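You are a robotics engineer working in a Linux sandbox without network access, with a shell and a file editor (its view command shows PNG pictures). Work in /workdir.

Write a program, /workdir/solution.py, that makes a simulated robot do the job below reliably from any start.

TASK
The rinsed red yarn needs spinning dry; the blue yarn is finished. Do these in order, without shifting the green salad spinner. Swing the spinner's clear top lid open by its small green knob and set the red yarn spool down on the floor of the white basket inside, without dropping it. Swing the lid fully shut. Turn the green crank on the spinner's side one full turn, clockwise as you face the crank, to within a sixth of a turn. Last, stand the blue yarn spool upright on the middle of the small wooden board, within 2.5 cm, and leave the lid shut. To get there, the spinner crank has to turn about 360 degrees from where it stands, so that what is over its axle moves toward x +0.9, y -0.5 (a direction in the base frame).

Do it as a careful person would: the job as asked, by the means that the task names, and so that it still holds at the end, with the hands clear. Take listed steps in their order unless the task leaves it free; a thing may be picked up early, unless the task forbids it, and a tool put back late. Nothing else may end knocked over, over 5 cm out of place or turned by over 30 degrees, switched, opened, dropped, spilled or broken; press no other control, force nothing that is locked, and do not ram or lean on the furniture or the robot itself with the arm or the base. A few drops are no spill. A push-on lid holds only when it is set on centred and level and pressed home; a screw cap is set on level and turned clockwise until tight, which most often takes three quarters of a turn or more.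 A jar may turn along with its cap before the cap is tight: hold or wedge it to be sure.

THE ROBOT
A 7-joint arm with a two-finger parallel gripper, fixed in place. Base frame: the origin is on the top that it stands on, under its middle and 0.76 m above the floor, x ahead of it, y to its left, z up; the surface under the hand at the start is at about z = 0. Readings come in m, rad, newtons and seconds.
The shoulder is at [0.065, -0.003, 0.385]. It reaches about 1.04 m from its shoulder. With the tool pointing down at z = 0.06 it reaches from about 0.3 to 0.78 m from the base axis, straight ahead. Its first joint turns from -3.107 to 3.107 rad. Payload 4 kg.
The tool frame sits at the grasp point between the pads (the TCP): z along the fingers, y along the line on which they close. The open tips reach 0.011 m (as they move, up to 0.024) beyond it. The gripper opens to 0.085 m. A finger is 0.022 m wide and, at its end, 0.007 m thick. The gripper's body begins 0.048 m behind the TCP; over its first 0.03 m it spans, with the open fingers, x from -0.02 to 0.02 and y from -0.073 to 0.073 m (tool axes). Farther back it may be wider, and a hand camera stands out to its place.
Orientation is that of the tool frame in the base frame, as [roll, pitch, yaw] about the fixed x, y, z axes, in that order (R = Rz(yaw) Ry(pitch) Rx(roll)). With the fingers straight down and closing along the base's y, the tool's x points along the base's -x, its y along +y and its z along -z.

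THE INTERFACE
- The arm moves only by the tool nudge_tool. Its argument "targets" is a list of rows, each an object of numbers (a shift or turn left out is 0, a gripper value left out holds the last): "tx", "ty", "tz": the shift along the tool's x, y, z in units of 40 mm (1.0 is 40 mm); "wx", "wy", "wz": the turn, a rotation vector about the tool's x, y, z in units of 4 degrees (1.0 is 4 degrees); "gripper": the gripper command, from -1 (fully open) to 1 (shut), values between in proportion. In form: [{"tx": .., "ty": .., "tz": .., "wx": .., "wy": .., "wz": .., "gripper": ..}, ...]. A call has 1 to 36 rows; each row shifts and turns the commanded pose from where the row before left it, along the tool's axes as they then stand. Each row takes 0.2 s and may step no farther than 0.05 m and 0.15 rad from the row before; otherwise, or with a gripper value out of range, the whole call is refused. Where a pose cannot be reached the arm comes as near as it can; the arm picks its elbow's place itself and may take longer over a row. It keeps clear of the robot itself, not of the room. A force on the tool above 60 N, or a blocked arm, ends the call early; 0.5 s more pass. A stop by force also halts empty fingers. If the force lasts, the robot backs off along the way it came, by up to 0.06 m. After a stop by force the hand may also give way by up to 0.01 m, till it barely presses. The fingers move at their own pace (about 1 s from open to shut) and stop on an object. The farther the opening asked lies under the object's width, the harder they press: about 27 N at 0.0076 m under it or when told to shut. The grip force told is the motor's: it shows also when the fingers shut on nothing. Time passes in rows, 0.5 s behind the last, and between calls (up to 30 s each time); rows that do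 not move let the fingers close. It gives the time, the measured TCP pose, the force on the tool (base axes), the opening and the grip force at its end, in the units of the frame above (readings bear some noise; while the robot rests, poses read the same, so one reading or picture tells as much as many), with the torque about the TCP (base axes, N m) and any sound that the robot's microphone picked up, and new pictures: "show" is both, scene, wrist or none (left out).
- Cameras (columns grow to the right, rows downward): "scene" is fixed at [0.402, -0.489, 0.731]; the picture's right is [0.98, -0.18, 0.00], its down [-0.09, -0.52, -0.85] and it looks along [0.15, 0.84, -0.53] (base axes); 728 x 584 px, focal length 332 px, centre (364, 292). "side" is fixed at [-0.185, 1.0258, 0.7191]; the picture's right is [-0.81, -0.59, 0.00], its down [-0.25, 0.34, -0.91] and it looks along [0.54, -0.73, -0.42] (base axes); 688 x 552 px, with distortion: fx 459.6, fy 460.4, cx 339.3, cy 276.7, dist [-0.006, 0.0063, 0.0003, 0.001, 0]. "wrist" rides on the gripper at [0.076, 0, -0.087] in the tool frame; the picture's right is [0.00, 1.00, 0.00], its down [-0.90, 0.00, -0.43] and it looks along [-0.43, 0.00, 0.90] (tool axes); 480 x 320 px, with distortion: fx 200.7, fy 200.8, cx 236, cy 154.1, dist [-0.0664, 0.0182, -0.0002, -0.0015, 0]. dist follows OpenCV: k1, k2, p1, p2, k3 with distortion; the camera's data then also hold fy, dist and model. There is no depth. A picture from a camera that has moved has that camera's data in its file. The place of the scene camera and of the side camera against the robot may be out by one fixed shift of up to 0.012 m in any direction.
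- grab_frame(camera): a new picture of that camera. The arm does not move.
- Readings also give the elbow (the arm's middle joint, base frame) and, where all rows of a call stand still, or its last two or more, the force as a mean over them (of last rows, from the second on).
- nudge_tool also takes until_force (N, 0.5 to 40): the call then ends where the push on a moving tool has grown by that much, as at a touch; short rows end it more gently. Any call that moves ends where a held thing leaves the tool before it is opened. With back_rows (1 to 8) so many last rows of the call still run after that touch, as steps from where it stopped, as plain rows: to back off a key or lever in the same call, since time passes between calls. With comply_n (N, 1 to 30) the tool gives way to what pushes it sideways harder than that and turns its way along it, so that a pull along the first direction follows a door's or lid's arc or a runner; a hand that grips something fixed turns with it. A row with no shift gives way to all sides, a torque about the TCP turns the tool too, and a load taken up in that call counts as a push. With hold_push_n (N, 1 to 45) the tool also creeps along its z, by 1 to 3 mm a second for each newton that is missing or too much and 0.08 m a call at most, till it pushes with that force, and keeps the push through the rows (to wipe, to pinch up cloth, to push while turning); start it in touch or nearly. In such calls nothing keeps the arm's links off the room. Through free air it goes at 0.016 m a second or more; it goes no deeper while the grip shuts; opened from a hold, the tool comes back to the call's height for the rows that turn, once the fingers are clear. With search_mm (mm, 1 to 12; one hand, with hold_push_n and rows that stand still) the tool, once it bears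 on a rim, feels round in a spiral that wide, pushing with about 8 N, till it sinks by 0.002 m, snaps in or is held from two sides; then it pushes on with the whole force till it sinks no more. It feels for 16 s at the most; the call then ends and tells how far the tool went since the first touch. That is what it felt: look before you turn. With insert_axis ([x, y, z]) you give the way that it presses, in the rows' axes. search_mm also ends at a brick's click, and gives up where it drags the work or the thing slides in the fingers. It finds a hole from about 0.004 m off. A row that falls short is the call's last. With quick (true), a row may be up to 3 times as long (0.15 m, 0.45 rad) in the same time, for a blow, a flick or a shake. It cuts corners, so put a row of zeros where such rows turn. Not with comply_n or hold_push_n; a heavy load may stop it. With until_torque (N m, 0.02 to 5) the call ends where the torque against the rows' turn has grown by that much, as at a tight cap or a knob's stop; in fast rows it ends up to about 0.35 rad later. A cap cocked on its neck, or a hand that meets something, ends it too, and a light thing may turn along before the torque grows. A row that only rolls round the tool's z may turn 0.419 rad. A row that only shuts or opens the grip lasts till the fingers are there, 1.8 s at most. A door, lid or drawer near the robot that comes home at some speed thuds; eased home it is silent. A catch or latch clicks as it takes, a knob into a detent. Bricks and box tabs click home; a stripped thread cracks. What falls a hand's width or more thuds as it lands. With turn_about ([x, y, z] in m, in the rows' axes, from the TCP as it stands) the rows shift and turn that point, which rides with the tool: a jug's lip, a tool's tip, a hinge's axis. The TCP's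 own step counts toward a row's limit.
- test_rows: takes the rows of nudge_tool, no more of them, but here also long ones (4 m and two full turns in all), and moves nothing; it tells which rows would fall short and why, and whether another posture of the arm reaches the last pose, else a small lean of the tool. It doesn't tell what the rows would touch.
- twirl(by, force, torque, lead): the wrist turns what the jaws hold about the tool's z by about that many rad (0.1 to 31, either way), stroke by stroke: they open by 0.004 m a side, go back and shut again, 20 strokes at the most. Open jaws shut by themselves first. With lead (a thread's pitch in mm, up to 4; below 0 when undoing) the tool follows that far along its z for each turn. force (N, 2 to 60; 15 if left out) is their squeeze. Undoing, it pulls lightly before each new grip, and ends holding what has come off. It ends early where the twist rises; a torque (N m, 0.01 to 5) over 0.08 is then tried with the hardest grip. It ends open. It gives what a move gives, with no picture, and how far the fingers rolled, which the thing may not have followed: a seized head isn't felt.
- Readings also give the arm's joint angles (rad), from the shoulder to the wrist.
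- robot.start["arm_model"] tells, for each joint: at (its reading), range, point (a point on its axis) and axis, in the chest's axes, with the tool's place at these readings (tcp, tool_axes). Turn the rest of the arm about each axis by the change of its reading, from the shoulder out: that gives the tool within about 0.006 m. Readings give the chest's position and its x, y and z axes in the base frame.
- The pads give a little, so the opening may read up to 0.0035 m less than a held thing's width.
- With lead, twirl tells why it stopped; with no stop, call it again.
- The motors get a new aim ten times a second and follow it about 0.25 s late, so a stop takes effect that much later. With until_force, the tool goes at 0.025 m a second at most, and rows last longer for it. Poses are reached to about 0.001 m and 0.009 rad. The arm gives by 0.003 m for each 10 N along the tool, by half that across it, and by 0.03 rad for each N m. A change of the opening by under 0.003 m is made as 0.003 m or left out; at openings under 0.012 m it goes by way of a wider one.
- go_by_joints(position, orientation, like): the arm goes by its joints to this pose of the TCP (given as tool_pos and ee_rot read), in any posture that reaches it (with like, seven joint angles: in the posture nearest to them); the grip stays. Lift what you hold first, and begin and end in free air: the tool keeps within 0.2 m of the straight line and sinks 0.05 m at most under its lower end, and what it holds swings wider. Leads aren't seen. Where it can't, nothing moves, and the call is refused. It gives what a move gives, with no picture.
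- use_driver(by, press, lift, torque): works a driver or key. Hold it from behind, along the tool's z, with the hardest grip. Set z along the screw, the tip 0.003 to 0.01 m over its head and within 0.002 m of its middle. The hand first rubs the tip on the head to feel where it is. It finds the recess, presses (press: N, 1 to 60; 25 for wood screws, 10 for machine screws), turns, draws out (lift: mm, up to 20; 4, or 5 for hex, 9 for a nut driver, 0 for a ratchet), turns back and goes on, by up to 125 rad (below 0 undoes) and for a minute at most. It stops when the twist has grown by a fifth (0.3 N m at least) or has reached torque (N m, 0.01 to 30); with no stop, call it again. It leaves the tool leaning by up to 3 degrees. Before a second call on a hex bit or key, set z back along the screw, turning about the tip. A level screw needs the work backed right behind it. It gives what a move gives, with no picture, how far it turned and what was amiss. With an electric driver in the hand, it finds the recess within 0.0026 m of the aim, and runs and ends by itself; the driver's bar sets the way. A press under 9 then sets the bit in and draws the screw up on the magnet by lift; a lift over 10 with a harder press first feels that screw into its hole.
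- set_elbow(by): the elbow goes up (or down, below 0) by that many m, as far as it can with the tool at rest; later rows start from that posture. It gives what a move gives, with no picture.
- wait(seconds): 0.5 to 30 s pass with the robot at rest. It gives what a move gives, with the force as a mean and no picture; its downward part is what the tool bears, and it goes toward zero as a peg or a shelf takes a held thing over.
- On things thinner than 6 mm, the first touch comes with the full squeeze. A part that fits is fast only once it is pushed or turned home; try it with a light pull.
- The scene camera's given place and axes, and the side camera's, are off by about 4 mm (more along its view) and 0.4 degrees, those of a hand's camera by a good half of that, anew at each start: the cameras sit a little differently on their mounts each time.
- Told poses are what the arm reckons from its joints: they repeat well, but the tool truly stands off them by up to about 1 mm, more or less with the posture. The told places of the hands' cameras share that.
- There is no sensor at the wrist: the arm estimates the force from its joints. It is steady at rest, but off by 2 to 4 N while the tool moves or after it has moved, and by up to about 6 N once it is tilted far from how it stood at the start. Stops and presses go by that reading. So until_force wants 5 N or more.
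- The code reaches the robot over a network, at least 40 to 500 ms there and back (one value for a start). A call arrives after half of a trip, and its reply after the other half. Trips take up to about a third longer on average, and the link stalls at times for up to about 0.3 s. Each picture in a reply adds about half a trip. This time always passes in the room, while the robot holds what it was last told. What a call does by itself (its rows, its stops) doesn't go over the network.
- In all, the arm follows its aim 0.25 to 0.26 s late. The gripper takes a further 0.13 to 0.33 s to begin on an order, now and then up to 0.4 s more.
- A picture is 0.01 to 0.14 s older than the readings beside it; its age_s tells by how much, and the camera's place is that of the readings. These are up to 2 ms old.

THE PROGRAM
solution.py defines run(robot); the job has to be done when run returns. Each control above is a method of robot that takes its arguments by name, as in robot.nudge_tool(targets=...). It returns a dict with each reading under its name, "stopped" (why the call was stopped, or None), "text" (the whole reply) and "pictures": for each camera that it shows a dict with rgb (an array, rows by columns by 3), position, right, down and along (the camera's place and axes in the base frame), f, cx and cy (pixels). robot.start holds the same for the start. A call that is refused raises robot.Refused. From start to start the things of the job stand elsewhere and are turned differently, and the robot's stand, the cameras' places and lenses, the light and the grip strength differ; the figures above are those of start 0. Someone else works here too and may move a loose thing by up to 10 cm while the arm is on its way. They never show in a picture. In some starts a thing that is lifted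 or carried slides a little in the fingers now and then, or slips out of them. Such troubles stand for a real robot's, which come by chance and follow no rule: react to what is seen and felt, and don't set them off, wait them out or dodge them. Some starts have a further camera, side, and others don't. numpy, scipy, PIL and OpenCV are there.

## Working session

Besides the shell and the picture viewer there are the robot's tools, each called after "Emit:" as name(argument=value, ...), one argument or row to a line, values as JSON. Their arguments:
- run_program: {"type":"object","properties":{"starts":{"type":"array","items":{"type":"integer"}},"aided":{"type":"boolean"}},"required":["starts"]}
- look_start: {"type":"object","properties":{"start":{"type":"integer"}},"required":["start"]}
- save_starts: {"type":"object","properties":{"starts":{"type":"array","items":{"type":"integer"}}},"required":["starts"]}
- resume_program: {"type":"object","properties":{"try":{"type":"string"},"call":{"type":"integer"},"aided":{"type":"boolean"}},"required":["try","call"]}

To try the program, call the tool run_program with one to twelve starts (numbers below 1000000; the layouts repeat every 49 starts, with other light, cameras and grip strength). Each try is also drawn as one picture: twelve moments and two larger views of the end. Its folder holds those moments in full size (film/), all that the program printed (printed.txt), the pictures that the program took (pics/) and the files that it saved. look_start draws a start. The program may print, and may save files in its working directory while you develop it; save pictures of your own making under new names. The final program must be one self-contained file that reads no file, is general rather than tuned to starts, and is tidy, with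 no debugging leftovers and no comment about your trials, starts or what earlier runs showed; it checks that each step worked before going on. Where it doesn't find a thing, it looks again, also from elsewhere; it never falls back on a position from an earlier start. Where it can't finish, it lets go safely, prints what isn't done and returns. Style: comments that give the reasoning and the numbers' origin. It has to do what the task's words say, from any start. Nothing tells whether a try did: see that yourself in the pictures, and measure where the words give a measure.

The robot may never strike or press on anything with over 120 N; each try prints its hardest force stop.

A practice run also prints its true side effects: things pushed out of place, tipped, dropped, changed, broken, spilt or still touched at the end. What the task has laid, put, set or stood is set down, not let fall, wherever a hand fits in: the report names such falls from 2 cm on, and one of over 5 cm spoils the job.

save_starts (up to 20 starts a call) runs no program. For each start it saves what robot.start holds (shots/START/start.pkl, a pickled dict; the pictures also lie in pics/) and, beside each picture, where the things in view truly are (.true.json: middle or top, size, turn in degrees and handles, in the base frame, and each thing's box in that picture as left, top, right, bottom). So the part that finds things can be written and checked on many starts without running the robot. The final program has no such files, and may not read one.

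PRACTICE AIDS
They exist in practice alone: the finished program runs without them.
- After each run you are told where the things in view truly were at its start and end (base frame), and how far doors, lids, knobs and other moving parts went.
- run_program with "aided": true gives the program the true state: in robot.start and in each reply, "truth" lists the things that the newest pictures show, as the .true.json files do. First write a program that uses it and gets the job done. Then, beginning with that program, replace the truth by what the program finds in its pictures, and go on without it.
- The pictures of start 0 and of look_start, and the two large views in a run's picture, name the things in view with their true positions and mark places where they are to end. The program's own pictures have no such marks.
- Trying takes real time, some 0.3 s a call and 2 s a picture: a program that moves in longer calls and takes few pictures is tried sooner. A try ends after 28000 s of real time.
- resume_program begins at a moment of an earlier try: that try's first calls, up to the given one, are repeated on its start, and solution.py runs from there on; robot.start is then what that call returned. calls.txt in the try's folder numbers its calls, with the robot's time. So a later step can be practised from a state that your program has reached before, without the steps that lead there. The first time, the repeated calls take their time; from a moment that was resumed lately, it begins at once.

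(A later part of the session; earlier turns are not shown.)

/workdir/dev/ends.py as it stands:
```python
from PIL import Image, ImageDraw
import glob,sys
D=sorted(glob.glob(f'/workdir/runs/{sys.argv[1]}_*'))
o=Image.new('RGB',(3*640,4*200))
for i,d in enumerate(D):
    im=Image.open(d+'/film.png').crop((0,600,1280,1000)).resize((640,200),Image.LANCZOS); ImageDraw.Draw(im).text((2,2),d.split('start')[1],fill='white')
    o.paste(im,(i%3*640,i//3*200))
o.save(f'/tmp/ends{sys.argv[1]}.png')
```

View /tmp/ends043.png

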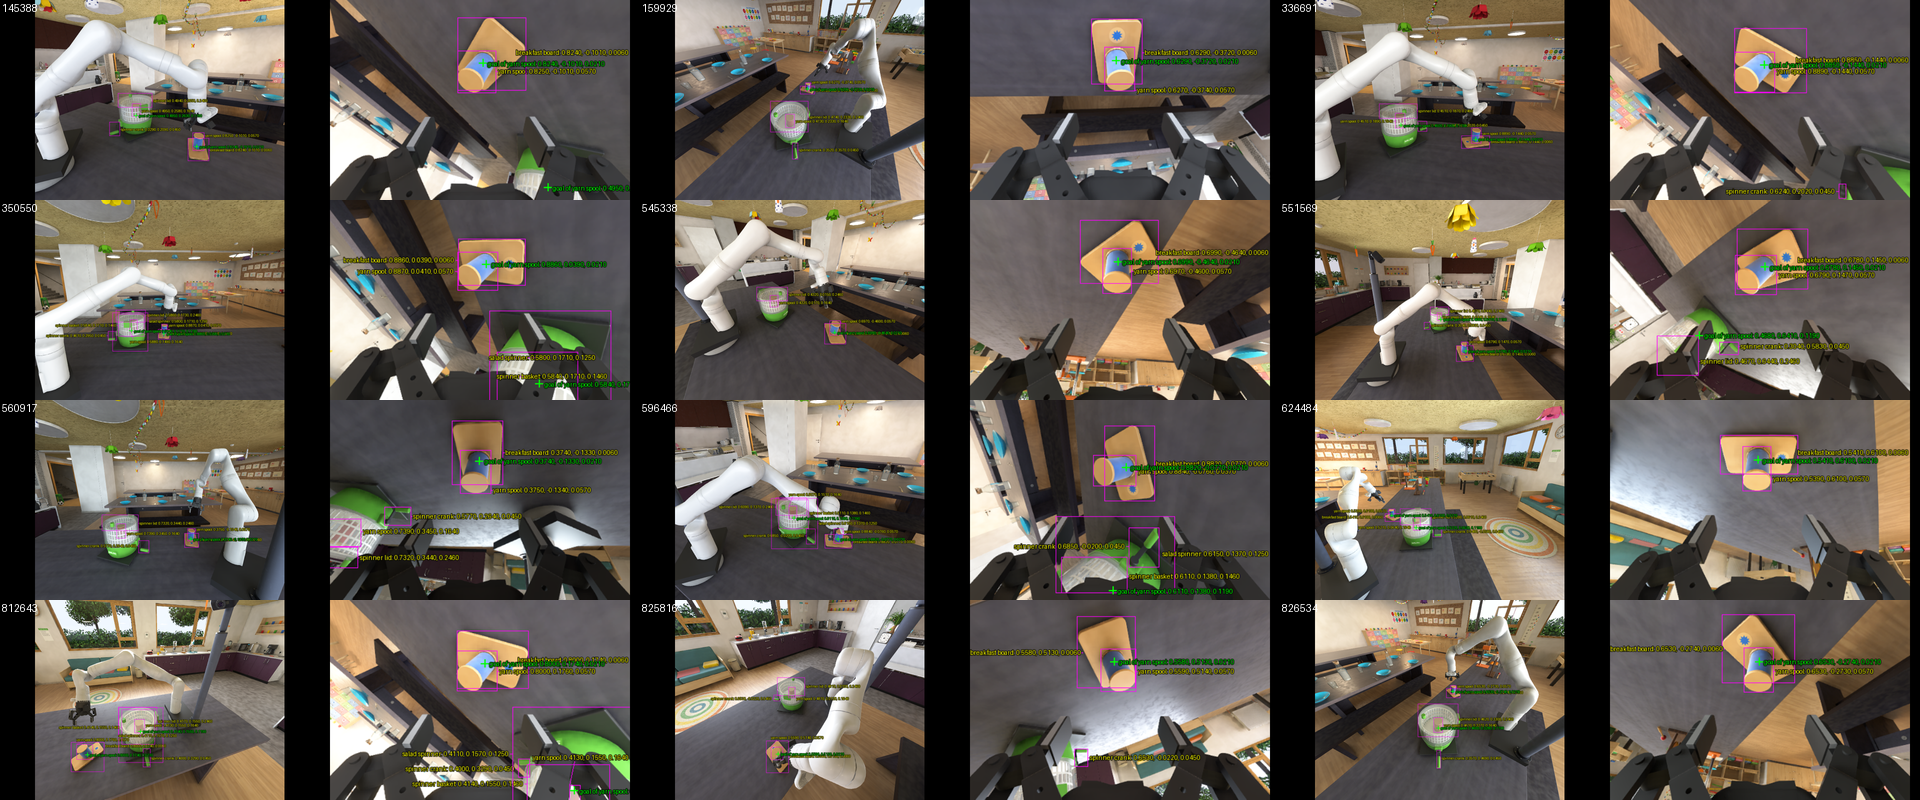

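Emit:
run_program(
  starts=[465214,90614,628162,703038,82908,726412,641869,658174,68477,781009,128949,344395],
)

```text
start 465214: the program ran to its end; ended at 393 s after 199 calls; force stops 0; side effects: none; picture: runs/044_start465214/film.png
truly, at the start (base frame, m): spinner lid middle [0.594, 0.347, 0.546], turned to -0.0 degrees (shut 0.0, open 95.0); yarn spool middle [0.833, 0.031, 0.345], turned -8.0 degrees; spinner crank middle [0.501, 0.199, 0.345], turned to -0.0 degrees (shut 0.0, open 360.0); yarn spool middle [0.573, -0.071, 0.345], turned 51.0 degrees; breakfast board middle [0.806, -0.17, 0.306], turned -34.0 degrees
truly, at the end (base frame, m): spinner lid middle [0.593, 0.347, 0.546], turned to -0.0 degrees (shut 0.0, open 95.0); yarn spool middle [0.61, 0.356, 0.464], turned 10.0 degrees; spinner crank middle [0.5, 0.199, 0.345], turned to 359.1 degrees (shut 0.0, open 360.0); yarn spool middle [0.806, -0.169, 0.357], turned 2.0 degrees; breakfast board middle [0.806, -0.17, 0.306], turned -34.0 degrees
truly, parts that move: spinner lid turns from 0 (shut) to 95 (open) degrees: -0 at the start, -0 to 91.9 on the way, -0 at the end; spinner crank turns from 0 (shut) to 360 (open) degrees: -0 at the start, -0 to 359.1 on the way, 359.1 at the end; spinner basket turns from 0 (shut) to 360 (open) degrees: -0 at the start, -0 to 2154.5 on the way, 2154.5 at the end; spinner basket turns from 0 (shut) to 360 (open) degrees: -0 at the start, -0 to 1799.1 on the way, 1799.1 at the end; spinner basket turns from 0 (shut) to 360 (open) degrees: -0 at the start, -0 to 0.9 on the way, 0.9 at the end; spinner basket turns from 0 (shut) to 360 (open) degrees: 366.8 at the start, 366.8 to 719.7 on the way, 719.7 at the end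; spinner basket turns from 0 (shut) to 360 (open) degrees: 367.7 at the start, 367.7 to 1081.6 on the way, 1081.6 at the end
All done.

start 90614: the program ran to its end; ended at 513 s after 208 calls; force stops 0; side effects: none; picture: runs/044_start90614/film.png
truly, at the start (base frame, m): spinner lid middle [0.672, 0.175, 0.246], turned to -0.0 degrees (shut 0.0, open 95.0); yarn spool middle [0.612, -0.082, 0.045], turned 161.0 degrees; spinner basket top [0.67, 0.174, 0.119], turned 131.0 degrees; spinner crank middle [0.555, 0.305, 0.045], turned to -0.0 degrees (shut 0.0, open 360.0); yarn spool middle [0.392, 0.067, 0.045], turned 48.0 degrees; breakfast board middle [0.364, -0.407, 0.006], turned -43.0 degrees
truly, at the end (base frame, m): spinner lid middle [0.674, 0.179, 0.246], turned to -0.0 degrees (shut 0.0, open 95.0); yarn spool middle [0.671, 0.17, 0.164], turned 18.0 degrees; spinner crank middle [0.556, 0.307, 0.045], turned to 356.1 degrees (shut 0.0, open 360.0); yarn spool middle [0.366, -0.407, 0.057], turned 94.0 degrees; breakfast board middle [0.364, -0.407, 0.006], turned -43.0 degrees
truly, parts that move: spinner lid turns from 0 (shut) to 95 (open) degrees: -0 at the start, -0 to 92.3 on the way, -0 at the end; spinner crank turns from 0 (shut) to 360 (open) degrees: -0 at the start, -0.1 to 356.5 on the way, 356.1 at the end; spinner basket turns from 0 (shut) to 360 (open) degrees: -0 at the start, -0 to -0 on the way, 0 at the end; spinner basket turns from 0 (shut) to 360 (open) degrees: -0 at the start, -0.7 to 2138.7 on the way, 2136.7 at the end; spinner basket turns from 0 (shut) to 360 (open) degrees: 1454.4 at the start, 1454.4 to 1454.7 on the way, 1454.7 at the end
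All done.

start 628162: the program ran to its end; ended at 445 s after 204 calls; force stops 0; side effects: none; picture: runs/044_start628162/film.png
truly, at the start (base frame, m): spinner lid middle [0.332, 0.345, 0.246], turned to -0.0 degrees (shut 0.0, open 95.0); yarn spool middle [0.151, 0.637, 0.045], turned -81.0 degrees; spinner basket top [0.334, 0.347, 0.119], turned -37.0 degrees; spinner crank middle [0.473, 0.241, 0.045], turned to -0.0 degrees (shut 0.0, open 360.0); yarn spool middle [0.445, 0.708, 0.045], turned -5.0 degrees; breakfast board middle [0.186, 0.826, 0.006], turned -6.0 degrees
truly, at the end (base frame, m): spinner lid middle [0.333, 0.341, 0.246], turned to -0.0 degrees (shut 0.0, open 95.0); yarn spool middle [0.334, 0.344, 0.164], turned -88.0 degrees; spinner basket top [0.334, 0.344, 0.119], turned -60.0 degrees; spinner crank middle [0.475, 0.241, 0.045], turned to 356.2 degrees (shut 0.0, open 360.0); yarn spool middle [0.184, 0.825, 0.057], turned 43.0 degrees; breakfast board middle [0.186, 0.826, 0.006], turned -6.0 degrees; spinner basket middle [0.334, 0.344, 0.146], turned to 2137.4 degrees (shut 0.0, open 360.0); salad spinner middle [0.338, 0.344, 0.125], turned -37.0 degrees
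truly, parts that move: spinner lid turns from 0 (shut) to 95 (open) degrees: -0 at the start, -0 to 88.1 on the way, -0 at the end; spinner crank turns from 0 (shut) to 360 (open) degrees: -0 at the start, -0.1 to 356.2 on the way, 356.2 at the end; spinner basket turns from 0 (shut) to 360 (open) degrees: -0 at the start, -0 to -0 on the way, -0 at the end; spinner basket turns from 0 (shut) to 360 (open) degrees: -0 at the start, -0.8 to 1419 on the way, 1419 at the end; spinner basket turns from 0 (shut) to 360 (open) degrees: 0 at the start, -0.8 to 0 on the way, -0.8 at the end; spinner basket turns from 0 (shut) to 360 (open) degrees: -0.8 at the start, -0.8 to -0.8 on the way, -0.8 at the end; spinner basket turns from 0 (shut) to 360 (open) degrees: -0.8 at the start, -0.8 to 346.8 on the way, 346.8 at the end; spinner basket turns from 0 (shut) to 360 (open) degrees: 680.7 at the start, 680.7 to 2137.4 on the way, 2137.4 at the end
All done.

start 703038: the program ran to its end; ended at 406 s after 218 calls; force stops 0; side effects: none; picture: runs/044_start703038/film.png
truly, at the start (base frame, m): spinner lid middle [0.396, 0.166, 0.246], turned to -0.0 degrees (shut 0.0, open 95.0); yarn spool middle [0.697, 0.13, 0.045], turned -60.0 degrees; spinner basket top [0.394, 0.165, 0.119], turned 123.0 degrees; spinner crank middle [0.299, 0.311, 0.045], turned to -0.0 degrees (shut 0.0, open 360.0); yarn spool middle [0.507, -0.114, 0.045], turned -170.0 degrees; breakfast board middle [0.846, -0.079, 0.006], turned -43.0 degrees
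truly, at the end (base frame, m): spinner lid middle [0.398, 0.167, 0.246], turned to -0.0 degrees (shut 0.0, open 95.0); yarn spool middle [0.391, 0.17, 0.164], turned 34.0 degrees; spinner basket top [0.396, 0.165, 0.119], turned 137.0 degrees; spinner crank middle [0.302, 0.312, 0.045], turned to 362.4 degrees (shut 0.0, open 360.0); yarn spool middle [0.845, -0.081, 0.057], turned 94.0 degrees; breakfast board middle [0.846, -0.079, 0.006], turned -43.0 degrees
truly, parts that move: spinner lid turns from 0 (shut) to 95 (open) degrees: -0 at the start, -0 to 92 on the way, -0 at the end; spinner crank turns from 0 (shut) to 360 (open) degrees: -0 at the start, -0 to 362.4 on the way, 362.4 at the end; spinner basket turns from 0 (shut) to 360 (open) degrees: -0 at the start, -0 to -0 on the way, -0 at the end; spinner basket turns from 0 (shut) to 360 (open) degrees: -0 at the start, -0 to 2174.2 on the way, 2174.2 at the end; spinner basket turns from 0 (shut) to 360 (open) degrees: -0 at the start, -0 to -0 on the way, -0 at the end; spinner basket turns from 0 (shut) to 360 (open) degrees: -0 at the start, -0 to 1455.5 on the way, 1455.5 at the end; spinner basket turns from 0 (shut) to 360 (open) degrees: 739.9 at the start, 739.9 to 2174.2 on the way, 2174.2 at the end
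All done.

start 82908: the program ran to its end; ended at 443 s after 215 calls; force stops 0; side effects: none; picture: runs/044_start82908/film.png
truly, at the start (base frame, m): spinner lid middle [0.546, 0.037, 0.246], turned to -0.0 degrees (shut 0.0, open 95.0); yarn spool middle [0.399, 0.273, 0.045], turned 175.0 degrees; spinner basket top [0.549, 0.036, 0.119], turned -118.0 degrees; spinner crank middle [0.467, -0.118, 0.045], turned to -0.0 degrees (shut 0.0, open 360.0); yarn spool middle [0.62, 0.41, 0.045], turned -83.0 degrees; breakfast board middle [0.22, 0.535, 0.006], turned 134.0 degrees
truly, at the end (base frame, m): spinner lid middle [0.545, 0.037, 0.246], turned to -0.0 degrees (shut 0.0, open 95.0); yarn spool middle [0.549, 0.038, 0.164], turned -174.0 degrees; spinner crank middle [0.467, -0.119, 0.045], turned to 357.3 degrees (shut 0.0, open 360.0); yarn spool middle [0.219, 0.536, 0.057], turned -146.0 degrees; breakfast board middle [0.22, 0.535, 0.006], turned 134.0 degrees
truly, parts that move: spinner lid turns from 0 (shut) to 95 (open) degrees: -0 at the start, -0 to 92 on the way, -0 at the end; spinner crank turns from 0 (shut) to 360 (open) degrees: -0 at the start, -0.4 to 357.3 on the way, 357.3 at the end; spinner basket turns from 0 (shut) to 360 (open) degrees: -0 at the start, -0 to -0 on the way, -0 at the end; spinner basket turns from 0 (shut) to 360 (open) degrees: -0 at the start, -2.4 to 2144 on the way, 2144 at the end; spinner basket turns from 0 (shut) to 360 (open) degrees: 0 at the start, -1 to 0 on the way, -1 at the end; spinner basket turns from 0 (shut) to 360 (open) degrees: 341.7 at the start, 340.3 to 341.7 on the way, 340.3 at the end; spinner basket turns from 0 (shut) to 360 (open) degrees: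 685.9 at the start, 684.9 to 685.9 on the way, 684.9 at the end; spinner basket turns from 0 (shut) to 360 (open) degrees: 1028.9 at the start, 1028.9 to 1028.9 on the way, 1028.9 at the end
All done.

start 726412: the program ran to its end; ended at 482 s after 213 calls; force stops 0; side effects: none; picture: runs/044_start726412/film.png
truly, at the start (base frame, m): spinner lid middle [0.287, 0.231, 0.246], turned to -0.0 degrees (shut 0.0, open 95.0); yarn spool middle [0.613, 0.149, 0.045], turned -59.0 degrees; spinner basket top [0.284, 0.23, 0.119], turned 111.0 degrees; spinner crank middle [0.221, 0.393, 0.045], turned to -0.0 degrees (shut 0.0, open 360.0); yarn spool middle [0.429, -0.064, 0.045], turned -53.0 degrees; breakfast board middle [0.767, 0.171, 0.006], turned -143.0 degrees; spinner basket middle [0.284, 0.23, 0.146], turned to -0.0 degrees (shut 0.0, open 360.0)
truly, at the end (base frame, m): spinner lid middle [0.29, 0.233, 0.246], turned to -0.0 degrees (shut 0.0, open 95.0); yarn spool middle [0.287, 0.233, 0.164], turned 39.0 degrees; spinner basket top [0.287, 0.232, 0.119], turned 107.0 degrees; spinner crank middle [0.222, 0.394, 0.045], turned to 359.2 degrees (shut 0.0, open 360.0); yarn spool middle [0.766, 0.169, 0.057], turned 176.0 degrees; breakfast board middle [0.767, 0.171, 0.006], turned -143.0 degrees
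truly, parts that move: spinner lid turns from 0 (shut) to 95 (open) degrees: -0 at the start, -0 to 91.7 on the way, -0 at the end; spinner crank turns from 0 (shut) to 360 (open) degrees: -0 at the start, -0.1 to 359.2 on the way, 359.2 at the end; spinner basket turns from 0 (shut) to 360 (open) degrees: -0 at the start, -0 to -0 on the way, -0 at the end; spinner basket turns from 0 (shut) to 360 (open) degrees: -0 at the start, -0.7 to -0 on the way, -0.7 at the end; spinner basket turns from 0 (shut) to 360 (open) degrees: -0.7 at the start, -0.7 to -0.7 on the way, -0.7 at the end; spinner basket turns from 0 (shut) to 360 (open) degrees: -0.7 at the start, -0.7 to -0.7 on the way, -0.7 at the end; spinner basket turns from 0 (shut) to 360 (open) degrees: -0.7 at the start, -0.7 to 1430.1 on the way, 1430.1 at the end; spinner basket turns from 0 (shut) to 360 (open) degrees: 316.8 at the start, 316.8 to 316.8 on the way, 316.8 at the end
All done.

start 641869: the program ran to its end; ended at 477 s after 210 calls; force stops 0; side effects: none; picture: runs/044_start641869/film.png
truly, at the start (base frame, m): spinner lid middle [0.533, 0.086, 0.246], turned to -0.0 degrees (shut 0.0, open 95.0); yarn spool middle [0.721, -0.028, 0.045], turned 45.0 degrees; spinner basket top [0.53, 0.088, 0.119], turned 64.0 degrees; spinner crank middle [0.607, 0.244, 0.045], turned to -0.0 degrees (shut 0.0, open 360.0); yarn spool middle [0.525, -0.33, 0.045], turned 26.0 degrees; breakfast board middle [0.885, -0.004, 0.006], turned 37.0 degrees
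truly, at the end (base frame, m): spinner lid middle [0.533, 0.085, 0.246], turned to -0.0 degrees (shut 0.0, open 95.0); yarn spool middle [0.529, 0.088, 0.164], turned 89.0 degrees; spinner crank middle [0.611, 0.241, 0.045], turned to 361.0 degrees (shut 0.0, open 360.0); yarn spool middle [0.887, -0.004, 0.057], turned -44.0 degrees; breakfast board middle [0.885, -0.004, 0.006], turned 37.0 degrees; spinner basket middle [0.531, 0.086, 0.146], turned to 2166.3 degrees (shut 0.0, open 360.0); salad spinner middle [0.53, 0.09, 0.125], turned 63.0 degrees
truly, parts that move: spinner lid turns from 0 (shut) to 95 (open) degrees: -0 at the start, -0 to 92 on the way, -0 at the end; spinner crank turns from 0 (shut) to 360 (open) degrees: -0 at the start, -0.1 to 361.2 on the way, 361 at the end; spinner basket turns from 0 (shut) to 360 (open) degrees: -0 at the start, -0 to -0 on the way, -0 at the end; spinner basket turns from 0 (shut) to 360 (open) degrees: -0 at the start, -0.6 to -0 on the way, -0.6 at the end; spinner basket turns from 0 (shut) to 360 (open) degrees: -0.6 at the start, -0.6 to 2166.3 on the way, 2166.3 at the end; spinner basket turns from 0 (shut) to 360 (open) degrees: 710.4 at the start, 710.4 to 1811.5 on the way, 1811.5 at the end; spinner basket turns from 0 (shut) to 360 (open) degrees: 2144.8 at the start, 2144.8 to 2167 on the way, 2166.3 at the end
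All done.

start 658174: the program ran to its end; ended at 670 s after 305 calls; force stops 0; side effects: none; picture: runs/044_start658174/film.png
truly, at the start (base frame, m): spinner lid middle [0.615, 0.221, 0.546], turned to -0.0 degrees (shut 0.0, open 95.0); yarn spool middle [0.659, 0.02, 0.345], turned 114.0 degrees; spinner basket top [0.615, 0.224, 0.419], turned 3.0 degrees; spinner crank middle [0.789, 0.234, 0.345], turned to -0.0 degrees (shut 0.0, open 360.0); yarn spool middle [0.374, -0.01, 0.345], turned -178.0 degrees; breakfast board middle [0.851, -0.227, 0.306], turned -9.0 degrees; spinner basket middle [0.615, 0.224, 0.446], turned to -0.0 degrees (shut 0.0, open 360.0); salad spinner middle [0.617, 0.227, 0.425], turned 3.0 degrees
truly, at the end (base frame, m): spinner lid middle [0.614, 0.219, 0.546], turned to -0.0 degrees (shut 0.0, open 95.0); yarn spool middle [0.629, 0.226, 0.464], turned 85.0 degrees; spinner crank middle [0.788, 0.232, 0.345], turned to 358.7 degrees (shut 0.0, open 360.0); yarn spool middle [0.851, -0.226, 0.357], turned 92.0 degrees; breakfast board middle [0.851, -0.227, 0.306], turned -9.0 degrees
truly, parts that move: spinner lid turns from 0 (shut) to 95 (open) degrees: -0 at the start, -0 to 92.7 on the way, -0 at the end; spinner crank turns from 0 (shut) to 360 (open) degrees: -0 at the start, -0 to 358.7 on the way, 358.7 at the end; spinner basket turns from 0 (shut) to 360 (open) degrees: -0 at the start, -0 to 0.1 on the way, 0.1 at the end; spinner basket turns from 0 (shut) to 360 (open) degrees: -0 at the start, -0 to 2152.2 on the way, 2152.2 at the end; spinner basket turns from 0 (shut) to 360 (open) degrees: 0.1 at the start, 0.1 to 0.1 on the way, 0.1 at the end; spinner basket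 turns from 0 (shut) to 360 (open) degrees: 0.1 at the start, 0.1 to 0.1 on the way, 0.1 at the end; spinner basket turns from 0 (shut) to 360 (open) degrees: 603.6 at the start, 603.5 to 1811.7 on the way, 1810.4 at the end; spinner basket turns from 0 (shut) to 360 (open) degrees: 1844.8 at the start, 1844.8 to 2152.3 on the way, 2152.2 at the end
All done.

start 68477: the program ran to its end; ended at 457 s after 212 calls; force stops 0; side effects: none; picture: runs/044_start68477/film.png
truly, at the start (base frame, m): spinner lid middle [0.569, 0.293, 0.246], turned to -0.0 degrees (shut 0.0, open 95.0); yarn spool middle [0.805, 0.128, 0.045], turned -13.0 degrees; spinner basket top [0.569, 0.29, 0.119], turned -175.0 degrees; spinner crank middle [0.395, 0.276, 0.045], turned to -0.0 degrees (shut 0.0, open 360.0); yarn spool middle [0.696, -0.036, 0.045], turned 147.0 degrees; breakfast board middle [0.919, 0.006, 0.006], turned 118.0 degrees
truly, at the end (base frame, m): spinner lid middle [0.572, 0.292, 0.246], turned to -0.0 degrees (shut 0.0, open 95.0); yarn spool middle [0.571, 0.277, 0.164], turned -171.0 degrees; spinner crank middle [0.399, 0.272, 0.045], turned to 358.0 degrees (shut 0.0, open 360.0); yarn spool middle [0.919, 0.007, 0.057], turned 79.0 degrees; breakfast board middle [0.919, 0.006, 0.006], turned 118.0 degrees; spinner basket middle [0.572, 0.289, 0.146], turned to 2147.9 degrees (shut 0.0, open 360.0)
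truly, parts that move: spinner lid turns from 0 (shut) to 95 (open) degrees: -0 at the start, -0 to 92.5 on the way, -0 at the end; spinner crank turns from 0 (shut) to 360 (open) degrees: -0 at the start, -0.1 to 358.1 on the way, 358 at the end; spinner basket turns from 0 (shut) to 360 (open) degrees: -0 at the start, -0 to -0 on the way, -0 at the end; spinner basket turns from 0 (shut) to 360 (open) degrees: 0 at the start, 0 to 0 on the way, 0 at the end; spinner basket turns from 0 (shut) to 360 (open) degrees: 0 at the start, 0 to 0 on the way, 0 at the end; spinner basket turns from 0 (shut) to 360 (open) degrees: 0 at the start, 0 to 1079 on the way, 1079 at the end; spinner basket turns from 0 (shut) to 360 (open) degrees: 0 at the start, -0.3 to 2147.9 on the way, 2147.9 at the end; spinner basket turns from 0 (shut) to 360 (open) degrees: 1414 at the start, 1414 to 1444.3 on the way, 1444.3 at the end
All done.

start 781009: the program ran to its end; ended at 433 s after 216 calls; force stops 0; side effects: none; picture: runs/044_start781009/film.png
truly, at the start (base frame, m): spinner lid middle [0.482, 0.342, 0.246], turned to -0.0 degrees (shut 0.0, open 95.0); yarn spool middle [0.609, 0.081, 0.045], turned -156.0 degrees; spinner basket top [0.48, 0.34, 0.119], turned 124.0 degrees; spinner crank middle [0.383, 0.485, 0.045], turned to -0.0 degrees (shut 0.0, open 360.0); yarn spool middle [0.425, 0.029, 0.045], turned -139.0 degrees; breakfast board middle [0.696, -0.163, 0.006], turned 87.0 degrees
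truly, at the end (base frame, m): spinner lid middle [0.482, 0.343, 0.246], turned to -0.0 degrees (shut 0.0, open 95.0); yarn spool middle [0.481, 0.342, 0.164], turned -97.0 degrees; spinner basket top [0.48, 0.341, 0.119], turned 127.0 degrees; spinner crank middle [0.383, 0.487, 0.045], turned to 360.6 degrees (shut 0.0, open 360.0); yarn spool middle [0.697, -0.16, 0.057], turned -16.0 degrees; breakfast board middle [0.696, -0.163, 0.006], turned 87.0 degrees
truly, parts that move: spinner lid turns from 0 (shut) to 95 (open) degrees: -0 at the start, -0 to 92.3 on the way, -0 at the end; spinner crank turns from 0 (shut) to 360 (open) degrees: -0 at the start, -0.2 to 361.3 on the way, 360.6 at the end; spinner basket turns from 0 (shut) to 360 (open) degrees: -0 at the start, -1.1 to 1068.4 on the way, 1068.4 at the end; spinner basket turns from 0 (shut) to 360 (open) degrees: -0 at the start, -0 to -0 on the way, -0 at the end; spinner basket turns from 0 (shut) to 360 (open) degrees: -0 at the start, -0 to 2167.5 on the way, 2163.8 at the end; spinner basket turns from 0 (shut) to 360 (open) degrees: -0 at the start, -1.1 to -0 on the way, -1.1 at the end; spinner basket turns from 0 (shut) to 360 (open) degrees: -1.1 at the start, -1.1 to 1801 on the way, 1800.9 at the end; spinner basket turns from 0 (shut) to 360 (open) degrees: 686.6 at the start, 686.6 to 1799.7 on the way, 1799.7 at the end
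All done.

start 128949: the program ran to its end; ended at 397 s after 211 calls; force stops 0; side effects: none; picture: runs/044_start128949/film.png
truly, at the start (base frame, m): spinner lid middle [0.413, 0.122, 0.246], turned to -0.0 degrees (shut 0.0, open 95.0); yarn spool middle [0.494, 0.447, 0.045], turned -14.0 degrees; spinner crank middle [0.551, 0.23, 0.045], turned to -0.0 degrees (shut 0.0, open 360.0); yarn spool middle [0.762, 0.348, 0.045], turned 63.0 degrees; breakfast board middle [0.508, 0.631, 0.006], turned -47.0 degrees; spinner basket middle [0.412, 0.124, 0.146], turned to -0.0 degrees (shut 0.0, open 360.0)
truly, at the end (base frame, m): spinner lid middle [0.411, 0.123, 0.246], turned to -0.0 degrees (shut 0.0, open 95.0); yarn spool middle [0.416, 0.123, 0.164], turned -171.0 degrees; spinner crank middle [0.549, 0.23, 0.045], turned to 359.6 degrees (shut 0.0, open 360.0); yarn spool middle [0.51, 0.63, 0.057], turned 142.0 degrees; breakfast board middle [0.508, 0.631, 0.006], turned -47.0 degrees
truly, parts that move: spinner lid turns from 0 (shut) to 95 (open) degrees: -0 at the start, -0 to 92.7 on the way, -0 at the end; spinner crank turns from 0 (shut) to 360 (open) degrees: -0 at the start, -0.3 to 359.6 on the way, 359.6 at the end; spinner basket turns from 0 (shut) to 360 (open) degrees: -0 at the start, -1.7 to 2157.8 on the way, 2157.8 at the end; spinner basket turns from 0 (shut) to 360 (open) degrees: -0 at the start, -0 to -0 on the way, -0 at the end; spinner basket turns from 0 (shut) to 360 (open) degrees: 0 at the start, 0 to 0.2 on the way, 0.2 at the end; spinner basket turns from 0 (shut) to 360 (open) degrees: 1411.1 at the start, 1411.1 to 1435.7 on the way, 1435.7 at the end
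All done.

start 344395: the program ran to its end; ended at 449 s after 232 calls; force stops 0; side effects: none; picture: runs/044_start344395/film.png
truly, at the start (base frame, m): spinner lid middle [0.341, 0.129, 0.246], turned to -0.0 degrees (shut 0.0, open 95.0); yarn spool middle [0.654, 0.002, 0.045], turned -1.0 degrees; spinner basket top [0.34, 0.126, 0.119], turned 154.0 degrees; spinner crank middle [0.183, 0.202, 0.045], turned to -0.0 degrees (shut 0.0, open 360.0); yarn spool middle [0.521, -0.241, 0.045], turned -129.0 degrees; breakfast board middle [0.89, -0.008, 0.006], turned -136.0 degrees; spinner basket middle [0.34, 0.126, 0.146], turned to -0.0 degrees (shut 0.0, open 360.0)
truly, at the end (base frame, m): spinner lid middle [0.347, 0.135, 0.246], turned to -0.0 degrees (shut 0.0, open 95.0); yarn spool middle [0.348, 0.132, 0.164], turned 36.0 degrees; spinner basket top [0.346, 0.132, 0.119], turned 118.0 degrees; spinner crank middle [0.196, 0.221, 0.045], turned to 355.0 degrees (shut 0.0, open 360.0); yarn spool middle [0.888, -0.006, 0.057], turned -6.0 degrees; breakfast board middle [0.89, -0.008, 0.006], turned -136.0 degrees
truly, parts that move: spinner lid turns from 0 (shut) to 95 (open) degrees: -0 at the start, -0 to 92.3 on the way, -0 at the end; spinner crank turns from 0 (shut) to 360 (open) degrees: -0 at the start, -0.1 to 355 on the way, 355 at the end; spinner basket turns from 0 (shut) to 360 (open) degrees: -0 at the start, -0 to -0 on the way, -0 at the end; spinner basket turns from 0 (shut) to 360 (open) degrees: -0 at the start, -0 to -0 on the way, -0 at the end; spinner basket turns from 0 (shut) to 360 (open) degrees: -0 at the start, -0 to -0 on the way, -0 at the end; spinner basket turns from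 0 (shut) to 360 (open) degrees: -0 at the start, -0.4 to -0 on the way, -0.4 at the end; spinner basket turns from 0 (shut) to 360 (open) degrees: -0.4 at the start, -0.4 to 2029.4 on the way, 2029.2 at the end; spinner basket turns from 0 (shut) to 360 (open) degrees: 314.6 at the start, 312.9 to 314.6 on the way, 312.9 at the end
All done.
```

```bash
cd /workdir && md5sum solution.py && python dev/ends.py 044
```

```text
ffc1d5ce5bd67ae6013658bf3f4a2d4c  solution.py
```

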